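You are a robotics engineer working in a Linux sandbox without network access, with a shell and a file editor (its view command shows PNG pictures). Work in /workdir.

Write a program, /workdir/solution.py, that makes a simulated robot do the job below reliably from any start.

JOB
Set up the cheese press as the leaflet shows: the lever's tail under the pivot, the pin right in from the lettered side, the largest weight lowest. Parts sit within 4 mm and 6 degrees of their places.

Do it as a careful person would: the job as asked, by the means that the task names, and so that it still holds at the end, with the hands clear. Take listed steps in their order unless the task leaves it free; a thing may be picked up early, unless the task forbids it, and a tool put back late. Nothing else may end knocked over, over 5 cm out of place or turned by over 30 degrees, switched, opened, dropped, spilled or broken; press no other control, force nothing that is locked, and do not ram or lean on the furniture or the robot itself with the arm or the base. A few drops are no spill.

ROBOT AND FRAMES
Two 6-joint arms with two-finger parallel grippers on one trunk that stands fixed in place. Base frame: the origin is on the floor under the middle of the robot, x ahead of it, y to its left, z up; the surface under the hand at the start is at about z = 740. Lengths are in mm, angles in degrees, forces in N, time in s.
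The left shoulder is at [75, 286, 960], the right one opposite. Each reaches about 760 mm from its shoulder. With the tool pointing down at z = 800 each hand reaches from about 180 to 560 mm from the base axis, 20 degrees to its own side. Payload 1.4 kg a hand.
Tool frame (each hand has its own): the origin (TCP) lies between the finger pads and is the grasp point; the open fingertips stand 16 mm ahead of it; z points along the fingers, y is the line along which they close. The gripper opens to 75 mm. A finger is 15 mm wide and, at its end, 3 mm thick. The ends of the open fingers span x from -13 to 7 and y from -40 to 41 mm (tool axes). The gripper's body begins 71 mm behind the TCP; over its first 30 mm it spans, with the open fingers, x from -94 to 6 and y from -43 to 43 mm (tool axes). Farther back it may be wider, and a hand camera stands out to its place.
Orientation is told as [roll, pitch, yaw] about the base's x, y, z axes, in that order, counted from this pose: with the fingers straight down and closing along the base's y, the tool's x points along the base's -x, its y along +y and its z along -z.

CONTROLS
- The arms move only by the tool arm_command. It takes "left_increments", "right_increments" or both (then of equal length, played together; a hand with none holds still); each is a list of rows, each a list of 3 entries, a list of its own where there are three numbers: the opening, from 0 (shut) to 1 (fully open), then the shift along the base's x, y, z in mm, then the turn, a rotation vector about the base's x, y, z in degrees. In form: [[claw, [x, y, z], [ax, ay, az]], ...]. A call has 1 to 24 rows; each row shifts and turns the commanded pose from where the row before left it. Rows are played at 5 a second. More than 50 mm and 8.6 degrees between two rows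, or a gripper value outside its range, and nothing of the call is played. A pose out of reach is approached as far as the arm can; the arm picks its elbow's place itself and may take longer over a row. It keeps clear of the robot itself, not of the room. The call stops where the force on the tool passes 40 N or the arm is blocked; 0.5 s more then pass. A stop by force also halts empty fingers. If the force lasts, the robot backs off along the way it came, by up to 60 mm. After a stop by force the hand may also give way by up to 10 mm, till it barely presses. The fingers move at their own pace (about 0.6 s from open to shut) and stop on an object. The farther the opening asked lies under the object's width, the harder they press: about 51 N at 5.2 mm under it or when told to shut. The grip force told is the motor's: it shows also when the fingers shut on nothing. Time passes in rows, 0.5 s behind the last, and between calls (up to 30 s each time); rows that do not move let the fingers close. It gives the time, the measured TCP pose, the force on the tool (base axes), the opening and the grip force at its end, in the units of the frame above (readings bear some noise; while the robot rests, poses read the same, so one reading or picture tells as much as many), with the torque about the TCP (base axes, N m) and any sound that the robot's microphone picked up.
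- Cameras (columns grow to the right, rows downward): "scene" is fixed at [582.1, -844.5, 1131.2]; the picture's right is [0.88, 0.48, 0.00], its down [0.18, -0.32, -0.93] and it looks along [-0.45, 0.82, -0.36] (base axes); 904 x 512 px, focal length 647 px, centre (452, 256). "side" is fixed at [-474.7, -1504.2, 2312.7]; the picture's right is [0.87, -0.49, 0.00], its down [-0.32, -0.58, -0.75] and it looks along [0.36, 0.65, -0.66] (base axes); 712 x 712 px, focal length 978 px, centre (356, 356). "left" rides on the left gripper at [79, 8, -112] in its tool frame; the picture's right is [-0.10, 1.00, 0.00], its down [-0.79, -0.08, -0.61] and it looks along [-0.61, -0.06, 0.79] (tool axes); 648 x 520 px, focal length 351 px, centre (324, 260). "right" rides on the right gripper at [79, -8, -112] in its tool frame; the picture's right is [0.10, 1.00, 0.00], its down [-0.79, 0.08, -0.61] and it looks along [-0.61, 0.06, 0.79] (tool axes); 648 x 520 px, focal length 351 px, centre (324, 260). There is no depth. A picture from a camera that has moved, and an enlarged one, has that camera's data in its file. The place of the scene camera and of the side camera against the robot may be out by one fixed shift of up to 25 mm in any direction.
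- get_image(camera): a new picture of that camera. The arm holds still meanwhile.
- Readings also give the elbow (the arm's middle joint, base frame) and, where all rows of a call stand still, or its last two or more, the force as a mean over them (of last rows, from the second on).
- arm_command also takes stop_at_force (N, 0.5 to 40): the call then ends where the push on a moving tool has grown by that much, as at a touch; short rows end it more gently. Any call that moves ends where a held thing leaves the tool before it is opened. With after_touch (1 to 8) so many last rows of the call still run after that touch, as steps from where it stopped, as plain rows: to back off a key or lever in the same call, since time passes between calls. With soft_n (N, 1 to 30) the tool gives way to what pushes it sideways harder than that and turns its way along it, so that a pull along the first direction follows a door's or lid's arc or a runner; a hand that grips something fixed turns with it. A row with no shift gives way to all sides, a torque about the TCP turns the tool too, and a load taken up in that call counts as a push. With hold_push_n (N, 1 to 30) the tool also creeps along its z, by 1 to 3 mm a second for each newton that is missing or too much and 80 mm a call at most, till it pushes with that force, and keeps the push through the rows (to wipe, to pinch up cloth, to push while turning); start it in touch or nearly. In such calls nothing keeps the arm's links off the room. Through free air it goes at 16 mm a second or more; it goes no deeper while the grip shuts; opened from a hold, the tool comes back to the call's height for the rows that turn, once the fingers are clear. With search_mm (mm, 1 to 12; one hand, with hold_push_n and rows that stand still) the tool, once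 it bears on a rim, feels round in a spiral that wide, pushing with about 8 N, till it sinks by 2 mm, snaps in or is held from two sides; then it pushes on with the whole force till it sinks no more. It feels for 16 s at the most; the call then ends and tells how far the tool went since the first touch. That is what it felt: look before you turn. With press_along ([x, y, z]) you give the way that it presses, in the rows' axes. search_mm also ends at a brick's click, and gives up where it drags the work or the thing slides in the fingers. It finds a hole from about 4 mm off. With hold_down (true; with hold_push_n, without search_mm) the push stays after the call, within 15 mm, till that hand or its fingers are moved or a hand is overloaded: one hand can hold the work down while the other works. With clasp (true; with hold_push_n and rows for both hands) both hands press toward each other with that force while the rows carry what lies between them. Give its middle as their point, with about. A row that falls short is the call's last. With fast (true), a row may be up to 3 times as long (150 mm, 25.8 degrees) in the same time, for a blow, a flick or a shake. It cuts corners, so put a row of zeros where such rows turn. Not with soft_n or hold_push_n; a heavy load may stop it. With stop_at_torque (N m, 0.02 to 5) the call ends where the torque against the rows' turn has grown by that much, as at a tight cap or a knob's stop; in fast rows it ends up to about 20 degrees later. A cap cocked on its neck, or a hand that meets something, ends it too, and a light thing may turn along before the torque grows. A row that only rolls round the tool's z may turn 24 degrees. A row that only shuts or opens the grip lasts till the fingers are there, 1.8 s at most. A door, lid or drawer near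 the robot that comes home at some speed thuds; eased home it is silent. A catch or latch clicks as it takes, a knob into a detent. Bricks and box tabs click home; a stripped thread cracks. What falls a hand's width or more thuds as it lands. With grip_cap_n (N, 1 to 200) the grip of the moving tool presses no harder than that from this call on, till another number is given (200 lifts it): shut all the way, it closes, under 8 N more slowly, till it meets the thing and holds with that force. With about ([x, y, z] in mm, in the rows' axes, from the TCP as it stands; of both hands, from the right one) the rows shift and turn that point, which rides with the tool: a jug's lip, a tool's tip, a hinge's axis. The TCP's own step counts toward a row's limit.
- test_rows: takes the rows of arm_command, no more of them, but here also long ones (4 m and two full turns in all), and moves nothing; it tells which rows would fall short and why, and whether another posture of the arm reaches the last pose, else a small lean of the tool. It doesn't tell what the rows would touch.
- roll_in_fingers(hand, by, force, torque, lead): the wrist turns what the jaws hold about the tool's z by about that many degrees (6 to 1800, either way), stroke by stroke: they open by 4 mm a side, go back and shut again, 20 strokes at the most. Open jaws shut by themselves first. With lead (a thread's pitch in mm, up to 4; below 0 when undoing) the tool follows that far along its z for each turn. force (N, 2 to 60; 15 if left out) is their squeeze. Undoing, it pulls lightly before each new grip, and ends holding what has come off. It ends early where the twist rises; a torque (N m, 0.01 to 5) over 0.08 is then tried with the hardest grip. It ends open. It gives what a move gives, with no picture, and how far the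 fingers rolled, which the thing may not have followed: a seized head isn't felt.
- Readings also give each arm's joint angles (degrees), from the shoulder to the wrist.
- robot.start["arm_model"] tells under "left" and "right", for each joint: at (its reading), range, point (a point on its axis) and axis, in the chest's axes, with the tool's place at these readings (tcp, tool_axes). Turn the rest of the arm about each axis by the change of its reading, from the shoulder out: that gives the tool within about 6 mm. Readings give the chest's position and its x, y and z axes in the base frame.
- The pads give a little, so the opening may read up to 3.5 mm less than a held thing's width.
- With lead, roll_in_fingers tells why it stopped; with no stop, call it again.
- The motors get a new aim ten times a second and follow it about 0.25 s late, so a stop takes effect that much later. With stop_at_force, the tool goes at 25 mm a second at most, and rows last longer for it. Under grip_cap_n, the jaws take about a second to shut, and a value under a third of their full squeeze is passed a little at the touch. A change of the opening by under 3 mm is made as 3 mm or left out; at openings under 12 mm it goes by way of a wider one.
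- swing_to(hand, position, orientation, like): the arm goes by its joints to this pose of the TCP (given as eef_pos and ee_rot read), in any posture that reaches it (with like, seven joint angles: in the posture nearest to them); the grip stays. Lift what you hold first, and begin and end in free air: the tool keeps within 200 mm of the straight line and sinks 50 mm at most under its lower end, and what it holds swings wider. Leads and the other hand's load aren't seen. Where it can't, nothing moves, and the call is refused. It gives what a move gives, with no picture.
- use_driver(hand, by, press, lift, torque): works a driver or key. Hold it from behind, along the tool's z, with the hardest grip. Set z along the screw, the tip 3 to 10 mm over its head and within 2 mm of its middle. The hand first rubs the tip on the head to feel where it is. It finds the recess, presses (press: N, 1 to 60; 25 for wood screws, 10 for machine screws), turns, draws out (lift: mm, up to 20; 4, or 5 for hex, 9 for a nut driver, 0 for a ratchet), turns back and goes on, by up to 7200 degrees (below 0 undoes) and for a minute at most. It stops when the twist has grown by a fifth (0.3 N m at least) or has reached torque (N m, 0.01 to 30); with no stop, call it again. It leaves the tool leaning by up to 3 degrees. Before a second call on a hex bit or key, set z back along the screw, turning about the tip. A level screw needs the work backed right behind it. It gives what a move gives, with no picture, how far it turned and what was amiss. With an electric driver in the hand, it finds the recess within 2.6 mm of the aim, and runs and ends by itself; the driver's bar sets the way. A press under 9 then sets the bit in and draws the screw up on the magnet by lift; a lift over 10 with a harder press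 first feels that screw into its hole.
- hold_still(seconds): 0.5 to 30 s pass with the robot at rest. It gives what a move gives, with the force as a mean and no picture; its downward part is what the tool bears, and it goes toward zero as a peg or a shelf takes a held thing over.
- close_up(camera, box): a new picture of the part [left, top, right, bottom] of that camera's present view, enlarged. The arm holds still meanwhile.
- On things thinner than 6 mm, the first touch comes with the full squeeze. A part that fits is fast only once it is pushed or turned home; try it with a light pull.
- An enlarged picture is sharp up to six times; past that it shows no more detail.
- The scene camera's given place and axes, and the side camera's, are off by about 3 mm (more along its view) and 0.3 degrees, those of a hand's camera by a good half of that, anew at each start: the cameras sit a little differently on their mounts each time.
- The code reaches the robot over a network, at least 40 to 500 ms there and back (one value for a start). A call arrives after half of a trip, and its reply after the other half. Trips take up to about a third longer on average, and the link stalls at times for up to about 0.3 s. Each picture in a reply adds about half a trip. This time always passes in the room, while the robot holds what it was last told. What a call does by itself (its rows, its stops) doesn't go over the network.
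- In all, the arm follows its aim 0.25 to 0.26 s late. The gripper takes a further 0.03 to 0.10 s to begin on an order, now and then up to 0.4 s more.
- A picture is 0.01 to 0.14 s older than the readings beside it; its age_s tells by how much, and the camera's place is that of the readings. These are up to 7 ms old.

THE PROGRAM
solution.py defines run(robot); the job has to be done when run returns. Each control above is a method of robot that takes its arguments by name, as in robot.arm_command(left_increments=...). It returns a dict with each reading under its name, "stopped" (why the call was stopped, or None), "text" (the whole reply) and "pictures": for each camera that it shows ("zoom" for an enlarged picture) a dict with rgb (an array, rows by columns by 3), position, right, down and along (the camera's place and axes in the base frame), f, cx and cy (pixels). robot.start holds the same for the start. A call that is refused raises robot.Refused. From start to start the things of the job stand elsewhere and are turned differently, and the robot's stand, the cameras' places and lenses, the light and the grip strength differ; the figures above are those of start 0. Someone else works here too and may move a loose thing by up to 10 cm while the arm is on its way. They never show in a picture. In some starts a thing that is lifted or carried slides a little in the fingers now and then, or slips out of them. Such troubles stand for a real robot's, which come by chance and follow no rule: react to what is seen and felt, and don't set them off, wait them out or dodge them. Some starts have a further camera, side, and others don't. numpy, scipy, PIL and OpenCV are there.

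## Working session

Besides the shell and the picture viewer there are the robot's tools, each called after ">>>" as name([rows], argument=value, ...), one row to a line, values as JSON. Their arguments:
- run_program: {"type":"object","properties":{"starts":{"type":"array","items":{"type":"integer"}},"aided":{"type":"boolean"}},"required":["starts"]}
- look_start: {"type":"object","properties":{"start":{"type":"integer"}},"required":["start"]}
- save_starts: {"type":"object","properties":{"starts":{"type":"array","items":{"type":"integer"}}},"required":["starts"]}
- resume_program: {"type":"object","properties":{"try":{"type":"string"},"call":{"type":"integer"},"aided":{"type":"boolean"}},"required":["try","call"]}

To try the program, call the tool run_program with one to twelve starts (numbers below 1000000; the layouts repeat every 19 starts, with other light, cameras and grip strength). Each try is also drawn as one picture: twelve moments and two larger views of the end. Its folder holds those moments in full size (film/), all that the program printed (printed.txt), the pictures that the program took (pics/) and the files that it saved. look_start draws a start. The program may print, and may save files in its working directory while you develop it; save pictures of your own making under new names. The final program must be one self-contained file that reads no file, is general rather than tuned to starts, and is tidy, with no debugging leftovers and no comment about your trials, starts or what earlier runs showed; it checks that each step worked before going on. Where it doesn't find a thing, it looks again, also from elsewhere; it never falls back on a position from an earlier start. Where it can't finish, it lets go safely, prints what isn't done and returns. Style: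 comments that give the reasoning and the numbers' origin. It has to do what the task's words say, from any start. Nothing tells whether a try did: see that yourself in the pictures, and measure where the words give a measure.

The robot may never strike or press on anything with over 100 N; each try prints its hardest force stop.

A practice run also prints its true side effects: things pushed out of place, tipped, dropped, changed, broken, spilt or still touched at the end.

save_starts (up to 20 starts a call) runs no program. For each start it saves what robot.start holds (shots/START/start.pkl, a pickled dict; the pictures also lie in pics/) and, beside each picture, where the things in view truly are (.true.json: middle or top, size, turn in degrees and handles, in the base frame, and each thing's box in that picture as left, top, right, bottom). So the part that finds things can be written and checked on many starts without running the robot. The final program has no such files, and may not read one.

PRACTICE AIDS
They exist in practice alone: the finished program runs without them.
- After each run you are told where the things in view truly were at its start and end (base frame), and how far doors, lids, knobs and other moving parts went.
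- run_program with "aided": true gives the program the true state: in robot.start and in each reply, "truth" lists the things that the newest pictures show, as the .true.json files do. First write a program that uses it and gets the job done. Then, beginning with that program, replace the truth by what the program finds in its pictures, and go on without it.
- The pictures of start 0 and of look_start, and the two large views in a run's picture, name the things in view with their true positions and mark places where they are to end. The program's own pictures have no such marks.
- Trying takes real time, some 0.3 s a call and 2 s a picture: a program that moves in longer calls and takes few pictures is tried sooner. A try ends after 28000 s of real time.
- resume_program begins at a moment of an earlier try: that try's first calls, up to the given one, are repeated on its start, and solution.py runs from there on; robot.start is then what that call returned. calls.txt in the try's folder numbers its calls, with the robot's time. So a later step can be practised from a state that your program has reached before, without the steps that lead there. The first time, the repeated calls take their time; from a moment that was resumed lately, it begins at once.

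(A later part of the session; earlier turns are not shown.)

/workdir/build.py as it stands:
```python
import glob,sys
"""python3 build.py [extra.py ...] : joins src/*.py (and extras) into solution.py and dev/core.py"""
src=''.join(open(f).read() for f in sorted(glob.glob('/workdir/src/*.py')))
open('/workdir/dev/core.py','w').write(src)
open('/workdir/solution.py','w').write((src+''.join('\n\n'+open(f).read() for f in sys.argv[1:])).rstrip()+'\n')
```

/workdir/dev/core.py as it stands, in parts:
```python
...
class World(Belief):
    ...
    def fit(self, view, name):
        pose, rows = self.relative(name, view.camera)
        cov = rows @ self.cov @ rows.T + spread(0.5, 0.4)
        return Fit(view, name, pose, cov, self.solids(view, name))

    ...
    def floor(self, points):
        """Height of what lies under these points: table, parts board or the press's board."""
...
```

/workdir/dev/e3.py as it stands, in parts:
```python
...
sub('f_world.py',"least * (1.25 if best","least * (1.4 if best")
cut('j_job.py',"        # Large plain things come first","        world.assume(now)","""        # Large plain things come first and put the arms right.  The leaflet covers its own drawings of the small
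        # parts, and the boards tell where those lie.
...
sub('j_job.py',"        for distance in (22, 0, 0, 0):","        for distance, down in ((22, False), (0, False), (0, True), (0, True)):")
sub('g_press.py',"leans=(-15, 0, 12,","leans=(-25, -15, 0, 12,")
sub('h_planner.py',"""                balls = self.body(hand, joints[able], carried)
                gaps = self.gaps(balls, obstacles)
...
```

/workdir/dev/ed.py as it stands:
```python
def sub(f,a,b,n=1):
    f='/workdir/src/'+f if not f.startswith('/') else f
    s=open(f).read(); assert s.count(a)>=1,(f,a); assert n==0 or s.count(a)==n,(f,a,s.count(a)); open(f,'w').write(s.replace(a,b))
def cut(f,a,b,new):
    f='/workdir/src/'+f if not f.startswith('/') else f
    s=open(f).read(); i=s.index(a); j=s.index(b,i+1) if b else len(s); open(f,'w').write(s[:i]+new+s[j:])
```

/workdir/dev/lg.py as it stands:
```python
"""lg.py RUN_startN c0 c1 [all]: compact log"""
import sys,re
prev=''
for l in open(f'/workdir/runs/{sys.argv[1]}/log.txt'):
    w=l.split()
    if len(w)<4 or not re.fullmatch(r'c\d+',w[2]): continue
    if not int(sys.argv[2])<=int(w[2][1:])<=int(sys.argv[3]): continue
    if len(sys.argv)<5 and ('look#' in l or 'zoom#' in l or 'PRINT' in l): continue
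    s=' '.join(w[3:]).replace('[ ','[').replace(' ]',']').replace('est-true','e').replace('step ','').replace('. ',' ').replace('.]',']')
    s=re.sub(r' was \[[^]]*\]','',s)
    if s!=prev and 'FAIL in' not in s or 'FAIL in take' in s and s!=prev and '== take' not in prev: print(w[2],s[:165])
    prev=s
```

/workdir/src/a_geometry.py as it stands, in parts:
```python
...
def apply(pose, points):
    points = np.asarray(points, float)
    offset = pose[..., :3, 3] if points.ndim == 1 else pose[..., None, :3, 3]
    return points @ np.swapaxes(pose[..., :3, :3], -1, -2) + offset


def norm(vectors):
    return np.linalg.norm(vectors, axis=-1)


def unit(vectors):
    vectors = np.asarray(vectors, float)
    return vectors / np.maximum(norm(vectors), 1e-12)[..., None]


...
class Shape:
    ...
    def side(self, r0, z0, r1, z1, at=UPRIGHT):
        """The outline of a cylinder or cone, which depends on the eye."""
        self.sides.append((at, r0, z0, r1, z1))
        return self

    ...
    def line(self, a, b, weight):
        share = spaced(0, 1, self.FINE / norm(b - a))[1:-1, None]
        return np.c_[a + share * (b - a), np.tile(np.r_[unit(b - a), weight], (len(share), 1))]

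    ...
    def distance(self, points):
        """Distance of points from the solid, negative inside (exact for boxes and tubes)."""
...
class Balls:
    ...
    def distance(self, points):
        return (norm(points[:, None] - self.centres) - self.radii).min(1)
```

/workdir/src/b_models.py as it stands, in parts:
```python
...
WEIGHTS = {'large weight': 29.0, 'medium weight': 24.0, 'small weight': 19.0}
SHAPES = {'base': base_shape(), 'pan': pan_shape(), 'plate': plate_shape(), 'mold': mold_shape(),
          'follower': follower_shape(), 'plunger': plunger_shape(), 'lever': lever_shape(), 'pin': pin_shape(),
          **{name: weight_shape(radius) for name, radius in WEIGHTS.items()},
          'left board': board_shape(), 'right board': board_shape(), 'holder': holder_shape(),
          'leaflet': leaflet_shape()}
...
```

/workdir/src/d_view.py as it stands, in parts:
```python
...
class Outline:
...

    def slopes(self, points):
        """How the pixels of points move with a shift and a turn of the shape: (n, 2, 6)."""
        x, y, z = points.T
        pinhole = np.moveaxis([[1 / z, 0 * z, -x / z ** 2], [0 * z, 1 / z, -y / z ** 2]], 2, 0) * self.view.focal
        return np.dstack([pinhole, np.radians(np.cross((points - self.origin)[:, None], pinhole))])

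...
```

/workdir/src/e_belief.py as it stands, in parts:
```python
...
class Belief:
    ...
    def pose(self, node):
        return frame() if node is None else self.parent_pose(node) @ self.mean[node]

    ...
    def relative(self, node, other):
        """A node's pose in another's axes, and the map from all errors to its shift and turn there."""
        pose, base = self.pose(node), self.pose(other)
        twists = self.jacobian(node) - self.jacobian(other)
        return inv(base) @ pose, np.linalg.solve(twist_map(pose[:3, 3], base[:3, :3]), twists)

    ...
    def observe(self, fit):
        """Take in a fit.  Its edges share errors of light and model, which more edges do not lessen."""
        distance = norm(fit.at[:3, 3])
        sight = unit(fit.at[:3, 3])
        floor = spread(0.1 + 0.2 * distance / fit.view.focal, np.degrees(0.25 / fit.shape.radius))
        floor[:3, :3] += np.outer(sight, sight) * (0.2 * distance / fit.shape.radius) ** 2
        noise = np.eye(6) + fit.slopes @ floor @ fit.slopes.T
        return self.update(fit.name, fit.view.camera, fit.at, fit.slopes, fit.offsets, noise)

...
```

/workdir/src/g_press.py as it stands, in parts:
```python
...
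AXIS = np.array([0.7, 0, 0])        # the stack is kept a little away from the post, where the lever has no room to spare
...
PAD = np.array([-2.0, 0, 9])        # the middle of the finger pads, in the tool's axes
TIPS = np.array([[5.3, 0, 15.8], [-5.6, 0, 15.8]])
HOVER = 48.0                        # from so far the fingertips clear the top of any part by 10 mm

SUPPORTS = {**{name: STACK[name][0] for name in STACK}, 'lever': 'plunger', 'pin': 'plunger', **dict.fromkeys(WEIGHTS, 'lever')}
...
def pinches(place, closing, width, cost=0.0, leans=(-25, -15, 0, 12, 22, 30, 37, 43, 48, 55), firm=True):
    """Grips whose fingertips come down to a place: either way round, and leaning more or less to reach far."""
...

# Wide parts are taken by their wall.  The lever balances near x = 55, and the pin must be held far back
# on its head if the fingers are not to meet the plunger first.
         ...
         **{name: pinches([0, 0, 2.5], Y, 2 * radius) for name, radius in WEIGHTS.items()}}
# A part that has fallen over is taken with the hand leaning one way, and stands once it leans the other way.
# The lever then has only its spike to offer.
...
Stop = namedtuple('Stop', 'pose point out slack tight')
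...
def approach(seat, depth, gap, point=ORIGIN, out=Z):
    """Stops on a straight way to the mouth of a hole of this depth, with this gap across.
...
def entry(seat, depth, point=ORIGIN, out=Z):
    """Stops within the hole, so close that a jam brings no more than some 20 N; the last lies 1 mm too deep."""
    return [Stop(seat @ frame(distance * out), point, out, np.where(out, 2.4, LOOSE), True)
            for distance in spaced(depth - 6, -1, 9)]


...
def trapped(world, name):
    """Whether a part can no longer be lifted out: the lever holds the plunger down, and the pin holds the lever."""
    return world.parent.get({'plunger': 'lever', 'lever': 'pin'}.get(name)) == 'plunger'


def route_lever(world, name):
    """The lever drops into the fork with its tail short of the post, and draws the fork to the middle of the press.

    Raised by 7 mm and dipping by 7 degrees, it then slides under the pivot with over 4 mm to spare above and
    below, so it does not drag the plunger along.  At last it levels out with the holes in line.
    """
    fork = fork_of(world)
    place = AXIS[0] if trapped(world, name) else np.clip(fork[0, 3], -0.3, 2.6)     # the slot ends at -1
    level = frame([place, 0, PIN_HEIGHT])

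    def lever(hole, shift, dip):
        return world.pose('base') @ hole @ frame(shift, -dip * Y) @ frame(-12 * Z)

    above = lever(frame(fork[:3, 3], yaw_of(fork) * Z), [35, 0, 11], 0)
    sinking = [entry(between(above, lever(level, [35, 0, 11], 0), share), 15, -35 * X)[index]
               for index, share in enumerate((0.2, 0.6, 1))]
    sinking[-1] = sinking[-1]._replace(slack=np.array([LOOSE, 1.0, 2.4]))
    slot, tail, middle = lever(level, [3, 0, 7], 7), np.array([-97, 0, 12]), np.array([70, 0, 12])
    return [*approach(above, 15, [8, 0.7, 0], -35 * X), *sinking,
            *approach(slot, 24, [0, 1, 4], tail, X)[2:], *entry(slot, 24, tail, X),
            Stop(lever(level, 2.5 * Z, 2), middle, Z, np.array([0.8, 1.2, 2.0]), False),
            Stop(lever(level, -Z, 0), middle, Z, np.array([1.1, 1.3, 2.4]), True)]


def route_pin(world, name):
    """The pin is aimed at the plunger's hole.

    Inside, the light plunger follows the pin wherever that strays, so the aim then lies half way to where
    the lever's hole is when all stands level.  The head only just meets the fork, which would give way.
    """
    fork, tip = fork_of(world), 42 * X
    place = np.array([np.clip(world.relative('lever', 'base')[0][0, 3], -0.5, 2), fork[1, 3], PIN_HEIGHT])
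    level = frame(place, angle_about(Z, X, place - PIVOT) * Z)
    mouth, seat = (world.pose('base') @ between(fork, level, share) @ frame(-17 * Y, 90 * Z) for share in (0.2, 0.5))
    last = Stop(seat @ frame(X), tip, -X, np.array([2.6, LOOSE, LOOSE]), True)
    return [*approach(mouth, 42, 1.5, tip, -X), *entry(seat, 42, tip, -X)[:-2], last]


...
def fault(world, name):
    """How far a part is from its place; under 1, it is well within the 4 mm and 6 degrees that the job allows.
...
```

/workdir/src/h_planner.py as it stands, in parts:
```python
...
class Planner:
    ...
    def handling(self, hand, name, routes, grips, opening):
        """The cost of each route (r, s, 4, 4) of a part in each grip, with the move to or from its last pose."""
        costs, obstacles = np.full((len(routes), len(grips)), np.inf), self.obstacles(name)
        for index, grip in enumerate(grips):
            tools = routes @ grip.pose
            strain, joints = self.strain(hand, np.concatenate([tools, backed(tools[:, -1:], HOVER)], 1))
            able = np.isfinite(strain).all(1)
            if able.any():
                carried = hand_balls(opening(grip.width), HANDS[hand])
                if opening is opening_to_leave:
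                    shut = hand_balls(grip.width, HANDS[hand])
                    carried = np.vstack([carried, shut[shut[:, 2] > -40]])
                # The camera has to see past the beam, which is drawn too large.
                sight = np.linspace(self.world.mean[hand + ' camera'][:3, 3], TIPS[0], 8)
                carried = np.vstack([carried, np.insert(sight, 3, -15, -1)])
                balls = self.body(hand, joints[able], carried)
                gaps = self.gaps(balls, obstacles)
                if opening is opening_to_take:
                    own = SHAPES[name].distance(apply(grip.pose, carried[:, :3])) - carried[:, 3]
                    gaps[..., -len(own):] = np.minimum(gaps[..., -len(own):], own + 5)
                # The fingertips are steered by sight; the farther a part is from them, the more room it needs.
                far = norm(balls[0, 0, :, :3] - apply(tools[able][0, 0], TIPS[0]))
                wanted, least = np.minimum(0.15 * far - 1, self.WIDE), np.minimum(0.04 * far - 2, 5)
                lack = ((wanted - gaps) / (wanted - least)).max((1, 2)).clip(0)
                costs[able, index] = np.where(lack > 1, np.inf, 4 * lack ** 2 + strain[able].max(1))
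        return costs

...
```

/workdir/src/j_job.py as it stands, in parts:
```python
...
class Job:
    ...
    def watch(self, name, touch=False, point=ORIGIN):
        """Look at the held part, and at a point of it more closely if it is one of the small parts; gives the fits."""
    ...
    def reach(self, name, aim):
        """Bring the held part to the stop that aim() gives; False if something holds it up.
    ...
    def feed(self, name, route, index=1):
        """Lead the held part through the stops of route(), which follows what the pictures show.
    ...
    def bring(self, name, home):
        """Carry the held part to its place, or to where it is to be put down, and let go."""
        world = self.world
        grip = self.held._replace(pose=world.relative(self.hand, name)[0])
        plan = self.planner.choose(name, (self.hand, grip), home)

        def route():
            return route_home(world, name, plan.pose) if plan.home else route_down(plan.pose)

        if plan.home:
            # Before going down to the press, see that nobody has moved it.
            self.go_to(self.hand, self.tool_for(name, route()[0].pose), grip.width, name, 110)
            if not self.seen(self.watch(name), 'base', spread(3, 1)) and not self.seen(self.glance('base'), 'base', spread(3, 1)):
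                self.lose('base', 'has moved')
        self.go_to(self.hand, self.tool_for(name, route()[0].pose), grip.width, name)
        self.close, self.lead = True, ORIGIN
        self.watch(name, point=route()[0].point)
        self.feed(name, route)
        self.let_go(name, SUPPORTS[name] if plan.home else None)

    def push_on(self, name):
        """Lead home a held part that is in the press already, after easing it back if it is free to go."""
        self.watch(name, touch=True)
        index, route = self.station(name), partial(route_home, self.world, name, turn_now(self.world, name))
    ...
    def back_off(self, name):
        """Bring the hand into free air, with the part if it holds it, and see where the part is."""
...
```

```bash
cd /workdir/dev; python3 lg.py 022_start3 385 470 | cut -c1-150; echo; python3 lg.py 022_start5 355 410| cut -c1-150; echo; python3 lg.py 022_start8 335 372| cut -c1-150; echo;  python3 lg.py 022_start11 385 424| cut -c1-150
```

```text
c385 f miss [-0.2 1.2 -2.3 0.3 0.4 -0.4] ex 0.2 lead [-1.7 -0 -0.5] true [3.5 -61.3 151] e [0.1 -2.2 1.7] F [-4.0, -1.3, -0.3]
c388 f miss [-0.7 0.9 -2.2 0.3 0.3 -0.5] ex 0.1 lead [-2.5 -0.4 -2.3] true [3.4 -60.3 151] e [-0.1 -2.8 1.6] F [0.6, -0.2, 0.3]
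c391 f miss [-0.1 -0.6 -0.2 -0.4 0.2 0] ex -1.6 lead [-1.7 0.1 -2.1] true [1.3 -61.4 149] e [0.2 -2.2 1.8] F [0.3, -0.4, 0.7]
c392 glanced true [1.3 -61.4 149] e [0.2 -0.8 0.8]
c395 f miss [1.7 -0.5 3.1 -0.1 -1 -0] ex 1.9 lead [0.5 1.7 2.6] true [1.2 -60.4 147] e [0.5 -1.3 1.3] F [3.4, -0.4, 1.0]
c398 f miss [1 0.1 1.9 0.1 -0.6 -0.1] ex 0.7 lead [0.4 2.7 4] true [2.2 -60.4 148] e [0.1 -0.7 1.2] F [-2.1, -0.1, -2.6]
c401 f miss [0.3 1.1 1.1 0 -0.2 0.2] ex -0.0 lead [-0.6 3.2 4.6] true [3.2 -59.3 148] e [-0 -1.1 1.7] F [3.1, 0.4, -0.6]
c404 T miss [0.9 -0.3 -1.3 0 0 0.2] ex -1.5 lead [0.6 0.8 2.8] true [1.4 -50.4 151] e [0.6 -2 0.9] F [-4.2, -0.1, -1.3]
c407 T miss [-0.5 -0.5 -2.6 0 0.5 0.1] ex -1.4 lead [1 0.3 0.6] true [1.6 -41.3 151] e [0 -2.5 1.8] F [0.2, -0.8, 0.5]
c410 T miss [-2.2 0.6 -2.5 0.2 1.5 0.1] ex -1.0 lead [0.1 -1.8 -1.4] true [2.9 -31.2 151] e [0 -2.3 1.3] F [-6.4, -1.3, -1.7]
c413 T miss [0.3 -0.6 -0.2 0.4 -0.1 0.3] ex -2.0 lead [0.8 -1.6 -1.2] true [1.6 -27.3 150] e [0.1 -2.1 0.9] F [-4.1, -2.3, -0.7]
c416 T miss [0.6 0.4 0.2 0.2 -0.7 -0.2] ex -1.8 lead [0.3 -1 -0.9] true [2.3 -13.2 150] e [0.3 -2 0.7] F [-5.5, -2.3, -0.4]
c417 grip 32.8 -> 32.2
c417 LEFT pin true [2.1 -15.2 150] e [0.7 0.1 0.6]
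c420 glanced true [2.1 -15.2 150] e [1.2 -0.8 -0.6]
c420 HOME pin true [2.1 -15.2 150] e [1.2 -0.8 -0.6] turn [1.4 -1.4 91.6]
c420 fault lever 2.09 [2.1 3 -1] [0.1 0.4 1.2]
c420 == take lever
c420 PLAN lever right cost 0.9 home pad [55 0 19.5] lean 30
c428 grip 0 -> 15.3
c428 == push lever 14
c430 retreat 14 13
c433 b miss [0.4 -1.7 3.8 -0.3 -1.2 -0.7] ex 0.5 lead [0.3 -1.3 3.9] true [0.8 2 139] e [-0.2 -1.1 -0.2] F [4.4, 3.6, 3.6]
c436 b miss [1 0.7 2.5 -0 -0.5 0] ex 0.2 lead [1.3 -0.2 6.4] true [0 0.8 140] e [0.1 -1.4 -0.7] F [6.6, 3.4, 1.8]
c439 f miss [0.3 1.4 1.9 0.2 -0 0.4] ex 0.2 lead [0.2 1.2 3.9] true [1.1 -0.1 140] e [-0.2 -0.9 -0.7] F [-5.0, -3.6, -3.3]
c442 f miss [-0 1.6 0.9 0.3 0.2 0.5] ex 0.4 lead [0.2 2.4 2.9] true [1.1 -0.1 141] e [0.1 -1 -1] F [-6.4, -4.0, -3.0]
c445 f miss [0.1 1.8 0.8 0.5 0.2 0.5] ex 0.6 lead [0.5 3.7 2.8] true [1.1 -0.1 141] e [-0 -1.2 -0.8] F [-4.7, -4.4, -2.9]
c448 f miss [0.5 1.8 0.7 0.8 0.2 0.5] ex 0.6 lead [1.1 4.9 2.8] true [1.1 -0.1 141] e [-0.4 -1.2 -0.8] F [1.1, -0.6, -1.4]
c451 f miss [0.2 1.3 -0.5 1.3 0.3 0.1] ex 0.1 lead [1.3 5.7 1.5] true [2 0.9 143] e [-1 -2.3 -1.6] F [-6.4, -6.2, -4.0]
c454 T miss [0.2 -0.1 -2 0.3 0.7 -0.3] ex -0.4 lead [0.1 -0.5 -0.5] true [1.9 1.1 139] e [-1.3 -1.4 -0.2] F [-6.9, -5.0, -2.3]
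c455 grip 28 -> 28.3
c455 LEFT lever true [3.9 1.3 137] e [-3.3 -1.6 1.8]
c458 glanced true [3.9 1.3 137] e [-0.5 -0.7 1.5]
c458 fault lever 1.81 [2.8 1.2 -1] [0.1 0.6 0.5]
c458 == take lever
c458 PLAN lever right cost 1.0 home pad [40 0 19.5] lean 30
c468 grip 0 -> 15.3
c468 == push lever 14
c470 retreat 14 13

c355 f miss [-1.5 -2.4 -0.2 -0.7 0.3 -0.7] ex 0.2 lead [3.8 -1.6 0.2] true [0.1 -63.9 150] e [0.3 0.5 0.3] F [-4.9, -3.5, -0.9]
c358 f miss [-0.9 -1.2 0.4 -0.6 -0.1 -0.2] ex -1.0 lead [4.5 -0.9 0.6] true [1.1 -64.9 149] e [0 0.8 1] F [-4.3, -3.0, -0.3]
c359 glanced true [1.1 -64.9 149] e [0.1 0.9 1.1]
c362 f miss [0.7 -0.3 1.3 -0.7 -0 -0.1] ex 0.1 lead [-0 0.7 1.8] true [2.1 -62.8 149] e [-0 0.8 0.1] F [-5.0, -3.6, -1.7]
c365 f miss [-0.6 -0.6 2.3 -0.6 0 -0.1] ex 1.2 lead [0.5 0.1 3.8] true [2.1 -61.8 147] e [-0.3 1 1] F [1.1, -0.4, -1.5]
c368 f miss [-0.4 -0.2 2.2 -0.5 -0.1 -0.1] ex 1.0 lead [0.6 0.4 5.5] true [2.1 -61.8 148] e [0.1 0.8 0.2] F [4.7, 2.1, -1.4]
c371 f miss [-1.1 0.7 0.7 -0.3 0.1 -0.1] ex -0.4 lead [-0.1 -0.3 5.7] true [3.1 -60.8 149] e [-0 0.5 0.5] F [0.5, 0.5, -2.8]
c374 T miss [1.5 2 -3.1 0.4 -0.4 -0] ex -0.9 lead [-1.8 1.5 1.1] true [5 -55.8 154] e [-0.8 1.3 -0.2] F [-4.9, -4.2, -2.9]
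c377 T miss [1 1 -1.3 0.3 0.6 1.2] ex -1.2 lead [-2.5 0.9 0.2] true [3.9 -51.8 152] e [-0.4 0.8 0.6] F [-3.9, -3.2, -1.6]
c380 T miss [-0.5 0.5 -0.7 -0.2 0.2 0.2] ex -2.1 lead [-2.7 0.4 -0.1] true [4.2 -42.8 151] e [-0.7 1.1 1.2] F [-4.5, -4.4, -2.2]
c383 T miss [0.4 -0.6 -0.7 0.1 -0.4 -1] ex -1.4 lead [-1.9 0.8 -0.5] true [3.1 -37.8 151] e [-0.6 1.1 0.8] F [-4.0, -4.6, -1.4]
c386 T miss [2.8 -0.6 -0.1 -0 -0.6 -0.1] ex 0.4 lead [-1.6 3.6 -0.4] true [1.8 -32.8 150] e [0.2 0.3 1] F [-3.8, -4.2, -1.5]
c389 T miss [0.3 -0 -0 0.1 -0.2 -0.2] ex -2.1 lead [-1.7 3.9 -0.4] true [2.7 -29.8 149] e [-0.3 -0.2 1.6] F [2.5, 1.5, 2.7]
c392 T miss [-0.8 0.6 0 0.1 0.1 -0.1] ex -2.3 lead [-2.2 3 -0.4] true [2.4 -13.8 150] e [0.3 0.6 0.3] F [-4.5, -5.3, -1.5]
c393 grip 32.8 -> 32.2
c393 LEFT pin true [2.1 -15.8 150] e [0.7 2.6 0.3]
c396 glanced true [2.1 -15.8 150] e [1.5 1 -0.7]
c396 HOME pin true [2.1 -15.8 150] e [1.5 1 -0.7] turn [1.3 -1.3 91.5]
c396 fault lever 3.51 [3 5.5 -1.3] [-0.1 0.6 2.1]
c396 == take lever
c396 PLAN lever left cost 1.0 home pad [40 0 19.5] lean 30
c406 grip 0 -> 15.3
c406 == push lever 14
c408 retreat 14 13

c335 wide pin 3.0 False
c335 wide pin 7.5 False
c335 f miss [1.9 0.6 1.9 0.1 -0.2 -0.1] ex -1.1 lead [2 0 2.3] true [1.2 -72 148] e [-0.2 0.6 0.5] F [-3.8, -3.8, -2.3]
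c338 f miss [-1.7 -1.3 -0.4 -0.2 -0 -0.3] ex -0.9 lead [-1.8 -1.1 1.1] true [0.2 -64 150] e [-0.3 1.3 1.1] F [-3.2, -2.6, -1.5]
c339 glanced true [0.2 -64 151] e [-0.1 0.7 0.1]
c342 f miss [0 0.2 -0.9 -0.2 -0.1 -0.3] ex -0.3 lead [0 0.7 0.5] true [1.2 -62 151] e [0.2 0.6 0.3] F [-2.0, -1.6, -0.8]
c345 T miss [1.2 0.1 -0.2 -0.2 0.4 -0.1] ex -1.2 lead [1.2 0.1 0.5] true [1.2 -55 149] e [-0.2 1 1.4] F [-3.7, -2.2, -0.8]
c348 T miss [-0.2 0.1 -0.7 -0.4 0.9 -0.2] ex -1.5 lead [1 0.4 -0] true [1.2 -46 150] e [0 0.7 0.6] F [-3.7, -3.4, 0.0]
c351 T miss [-2.5 -1.9 -0.3 -0.6 0.1 0.1] ex -1.9 lead [-1.5 -1.3 -0.6] true [0.2 -36 151] e [-0.4 0.4 0.3] F [-3.9, -3.8, -0.9]
c354 T miss [0.8 -1.4 0.6 -0.6 -0.5 0.1] ex -1.6 lead [-0.7 -2.4 -0.2] true [0.2 -31 150] e [-0.2 0 0.7] F [-3.4, -3.2, -1.2]
c357 T miss [0.3 -0.3 -0 -0.1 0.1 -0.5] ex -2.0 lead [-0.3 -2.3 -0.4] true [0.2 -17 150] e [0.6 1.1 0.3] F [-5.0, -3.0, -1.1]
c358 grip 32.8 -> 32.3
c358 LEFT pin true [-0 -18 150] e [0.9 2.1 0.2]
c361 glanced true [-0 -18 150] e [0.3 0.5 -0.7]
c361 HOME pin true [-0 -18 150] e [0.3 0.5 -0.7] turn [14.4 10.3 90.1]
c361 == take large weight
c361 PLAN large weight right cost 0.4 home pad [0 0 10.7] lean 12
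c370 grip 0 -> 57.0
c372 == bring large weight
c372 PLAN large weight right cost 0.0 home pad [-1.1 0 11.6] lean 12

c386 f miss [2.3 -0.4 2.7 0.3 -0.5 0.1] ex -0.7 lead [1.2 -3.8 7.2] true [1.3 -72.3 148] e [0.3 0.4 0.7] F [1.0, 1.2, -2.1]
c389 f miss [0.4 -1 -0.5 0.2 -0.4 -0] ex -1.2 lead [-0.9 -0.4 3.5] true [1.5 -65.3 151] e [-0.4 0.4 0.8] F [6.2, 4.8, 0.0]
c390 glanced true [1.5 -65.3 151] e [-0.5 0.5 0.7]
c393 f miss [-1.8 0.7 -0.8 0.5 -0.2 -0] ex -0.3 lead [0.8 1.8 2.8] true [2.5 -59.4 151] e [-0.1 0.2 0.9] F [5.7, 5.0, 0.9]
c396 T miss [1.5 0.5 -0.6 0.1 0.1 -0.3] ex -0.9 lead [0.4 -1.5 2.5] true [2.9 -54.4 150] e [-0.5 0.4 1.3] F [5.2, 4.8, -0.3]
c399 T miss [-1 0.5 -0.6 -0.3 0.3 -0.2] ex -2.0 lead [0.7 -0.4 2] true [2.2 -45.3 150] e [-0.1 1.2 1] F [-1.0, -1.4, -1.4]
c402 T miss [0.6 0.9 -0.7 -0.2 0.7 0.4] ex -1.7 lead [1.4 -1 1.6] true [2.3 -38.3 150] e [-0.3 0.4 0.7] F [5.5, 4.8, 0.5]
c405 T miss [-2.1 -0.4 0.2 -0.5 -0.3 0.4] ex -1.8 lead [0.8 1.1 2] true [0.6 -29.3 150] e [0.3 0.8 0.6] F [1.2, 1.2, -2.3]
c408 T miss [0.2 -1.2 -0.4 -0.8 -0.3 -0.1] ex -1.6 lead [-0.3 0.9 1.5] true [-0 -17.2 151] e [0 1.1 0.3] F [-2.3, -0.2, -2.6]
c409 grip 32.8 -> 32.2
c409 LEFT pin true [0.8 -18.3 150] e [-0.4 2 0.9]
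c412 glanced true [0.8 -18.3 150] e [0.9 1.6 0.3]
c412 HOME pin true [0.8 -18.3 150] e [0.9 1.6 0.3] turn [5 2 91.2]
c412 == take large weight
c412 PLAN large weight right cost 0.5 home pad [0 0 10.7] lean 12
c422 grip 0 -> 56.7
c424 == bring large weight
c424 PLAN large weight right cost 0.0 home pad [0.2 0.1 10.6] lean 12
```

```bash
cd /workdir/dev; cat > e4.py <<'EOF'
from ed import *
cut('g_press.py',"# Wide parts are taken by their wall.","# A part that has fallen over is taken",'''def uncrowded(name, grip):
    """The grip, with a cost if it brings the camera so near the part that it sees little else."""
    room = SHAPES[name].distance(apply(grip.pose, [EYE]))[0]
    return grip._replace(cost=grip.cost + (max(0, 55 - room) / 15) ** 2)


# Wide parts are taken by their wall.  The lever balances near x = 55, and the pin must be held far back
# on its head if the fingers are not to meet the plunger first.  Past 37 degrees its head hides its shank.
GRIPS = {'pan': pinches([0, 60.6, 6.5], Y, 3.2), 'plate': pinches([0, 49.5, 10], Y, 3),
         'mold': pinches([0, 44.85, 52], Y, 3.7), 'follower': pinches([0, 0, 18], Y, 40),
         'plunger': pinches([0, 0, 48], Y, 34) + pinches([0, 0, 40], X, 28, 0.7),
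         'lever': [uncrowded('lever', grip) for x in range(40, 116, 15)
                   for grip in pinches([x, 0, 10], Y, 16, ((x - 55) / 35) ** 2)],
         'pin': [grip._replace(firm=abs(grip.pose[2, 0]) < np.sin(np.radians(38))) for x in (-11, -13, -15, -17)
                 for grip in pinches([x, 0, -6], Y, 20.8, ((x + 11) / 7) ** 2)],
         **{name: pinches([0, 0, 2.5], Y, 2 * radius) for name, radius in WEIGHTS.items()}}
''')
sub('g_press.py',"TIPS = np.array([[5.3, 0, 15.8], [-5.6, 0, 15.8]])\n","TIPS = np.array([[5.3, 0, 15.8], [-5.6, 0, 15.8]])\nEYE = np.array([79, 0, -112])       # about where the hand's camera rides, from the task\n")
sub('h_planner.py',"np.linspace(self.world.mean[hand + ' camera'][:3, 3], TIPS[0], 8)","np.linspace(EYE, TIPS[0], 8)")
sub('g_press.py',"*entry(seat, 42, tip, -X)[:-2], last]","*entry(seat, 42, tip, -X)[:-1], last]")
sub('g_press.py',"""    below, so it does not drag the plunger along.  At last it levels out with the holes in line.
""","""    below, so it does not drag the plunger along.  At last it levels out with the holes in line.
    A pinned plunger only tilts at first, so the lever has to go past the middle to draw the follower there.
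""")
sub('g_press.py',"""    return [*approach(above, 15, [8, 0.7, 0], -35 * X), *sinking,""","""    past = np.clip(AXIS - world.relative('follower', 'base')[0][:3, 3], -1, 1) * [1, 1, 0] * trapped(world, name)
    return [*approach(above, 15, [8, 0.7, 0], -35 * X), *sinking,""")
sub('g_press.py',"Stop(lever(level, 2.5 * Z, 2), middle","Stop(lever(level, 2.5 * Z + past, 2), middle")
sub('e_belief.py',"""        floor[:3, :3] += np.outer(sight, sight) * (0.2 * distance / fit.shape.radius) ** 2
""","""        floor[:3, :3] += np.outer(sight, sight) * (0.2 * distance / fit.outline.reach()) ** 2
""")
sub('d_view.py',"""    def slopes(self, points):
        \"\"\"How the pixels""","""    def reach(self):
        \"\"\"How far the edges spread across the line of sight; their size in the picture tells their distance.\"\"\"
        middle = self.points.mean(0)
        return norm(np.cross(self.points - middle, unit(middle))).max()

    def slopes(self, points):
        \"\"\"How the pixels""")
sub('j_job.py',"""        self.watch(name, point=route()[0].point)
        self.feed(name, route)
""","""        self.watch(name, point=route()[0].point)
        if plan.home and name == 'pin' and self.mends and fault(world, 'lever') > 1.6:
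            # Only now is the lever seen from its side.  The pin would miss its hole, and has to wait.
            self.back_off(name)
            return self.bring(name, home=False)
        self.feed(name, route)
""")
EOF
PYTHONPATH=. python3 e4.py; cd ..; python3 build.py dev/hooks.py; cd dev; export OMP_NUM_THREADS=1; python3 t68.py lever 022_start12; python3 t68.py pin 022_start12; cat t66.py
```

```text
022_start12 [525.6  99.3] -87
   l 
   r +100/55:0.5+3.6 +85/55:0.7+4.3 +115/55:0.4+4.8 +100/48:2.3+3.1 +115/48:1.9+4.4 +85/48:2.9+3.5 +70/55:0.9+7.3 -115/-25:5.3+3.3 +70/48:3.7+5.5 +55/55:1.3+12.7 +40/55:1.8+16.0
022_start12 [526.   98.9] -87
   l --13/30:0.2+0.6 --13/37:0.0+0.9 --15/30:0.1+0.9 --11/37:0.3+0.9 --15/22:0.5+0.6 --15/37:0.0+1.2 --17/22:0.2+1.0 --17/30:0.1+1.3 --17/37:0.0+1.6 --11/30:1.2+0.6 --13/22:2.6+0.4 --15/12:3.9+0.4 --11/22:4.2+0.3 --17/12:3.8+0.8
   r --11/37:1.1+0.9 --13/37:1.0+0.9 --15/37:1.0+1.2 --13/22:2.1+0.4 --17/37:1.0+1.6 --15/22:2.0+0.6 --13/30:2.0+0.6 --15/30:1.8+0.9 --11/30:2.3+0.6 --17/30:1.7+1.3 --17/22:2.0+1.0 --11/22:3.9+0.3 --17/12:5.2+0.8 --15/12:6.6+0.4
import sys,re,glob,numpy as np
np.set_printoptions(suppress=True,precision=1)
for d in sorted(sum([glob.glob(f'/workdir/runs/{r}*') for r in sys.argv[2:]],[])):
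    cur=None;E=[];on=False;wide=0
    def out():
        if E: print(d[-11:],cur,'n',len(E),'mean',np.mean(E,0),'sd',np.std(E,0),'wide',wide)
    for l in open(d+'/log.txt'):
        if 'PLAN' in l:
            out();E=[];wide=0; cur=re.sub(r' +',' ',l.split('PLAN')[1].strip()); on=cur.startswith(sys.argv[1]) and 'home' in cur
        elif on and ' step ' in l and 'est-true' in l: E.append([float(x) for x in l.split('est-true [')[1].split(']')[0].split()])
        elif on and 'wide' in l: wide+=1
    out()
```

```bash
cd /workdir/dev; cat > e4.py <<'EOF'
from ed import *
cut('g_press.py',"def uncrowded(","# Wide parts are taken",'''def sighted(grip):
    """A grip on the lever, with a cost if the camera comes so near its end, or so low, that it sees little else."""
    eye = apply(grip.pose, [EYE])
    lacks = np.array([55 - SHAPES['lever'].distance(eye)[0], 45 - eye[0, 2]]).clip(0)
    return grip._replace(cost=grip.cost + lacks @ lacks / 15 ** 2)


''')
sub('g_press.py',"""[uncrowded('lever', grip) for x in range(40, 116, 15)
                   for grip in pinches([x, 0, 10], Y, 16, ((x - 55) / 35) ** 2)],""","""[sighted(grip) for x in range(40, 116, 15) for grip in pinches([x, 0, 10], Y, 16, ((x - 55) / 35) ** 2)],""")
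EOF
PYTHONPATH=. python3 e4.py; cd ..; python3 build.py dev/hooks.py; cd dev; export OMP_NUM_THREADS=1; python3 t68.py lever 022_start12; cat t65.py; timeout 500 python3 t65.py 022_start12 022_start3
```

```text
022_start12 [525.6  99.3] -87
   l 
   r +100/48:2.3+3.2 +100/55:0.5+5.8 +115/48:1.9+4.5 +85/48:2.9+3.5 +85/55:0.7+6.5 +115/55:0.4+7.0 -115/-25:5.3+3.3 +70/48:3.7+5.6 +70/55:0.9+9.5 +55/55:1.3+14.9 +40/55:1.8+18.2
from replay import *
for run in sys.argv[1:]:
    r=Replay(run); j=Job(r); j.go_to=lambda hand,*a,**k: j.world.assume(j.world.posture_of(r.arm_command())); j.park=lambda h: j.world.assume(j.world.posture_of(r.arm_command()))
    t=time.process_time(); j.survey(); w=j.world; out=[]
    for n in w.things():
        if n in r.T and n!='base':
            e=(w.relative(n,'base')[0]-inv(r.T['base'])@r.T[n])[:3,3]
            if norm(e)>4 or tilt_of(w.pose(n))>4 or n in('leaflet',): out.append('%s %s t%.0f'%(n,e,tilt_of(w.pose(n))))
    for n in ('pan','pin','small weight','lever'):
        try: p=j.planner.choose(n); out.append('%s:%s %.0f%s'%(n[:3],p.hand[0],p.cost,'' if p.home else 'v'))
        except Failure as e: out.append(n+' NOPLAN')
    print(run,'%.0fs'%(time.process_time()-t),j.lost or '','; '.join(out),flush=True)
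022_start12 68s  lever [-0.2  3.8 -1.8] t0; leaflet [ 1.3 -0.1 -0.7] t0; pan:l 0; pin:r 1; sma:r 8v; lever NOPLAN
022_start3 45s  leaflet [-0.3  0.3 -0.3] t0; pan:l 0; pin:r 0; sma:r 9v; lever NOPLAN
```

```bash
cd /workdir; rm -rf src_bak9; cp -r src src_bak9; rm -rf runs/00* runs/01[0-7]*
```

```text
(no output)
```

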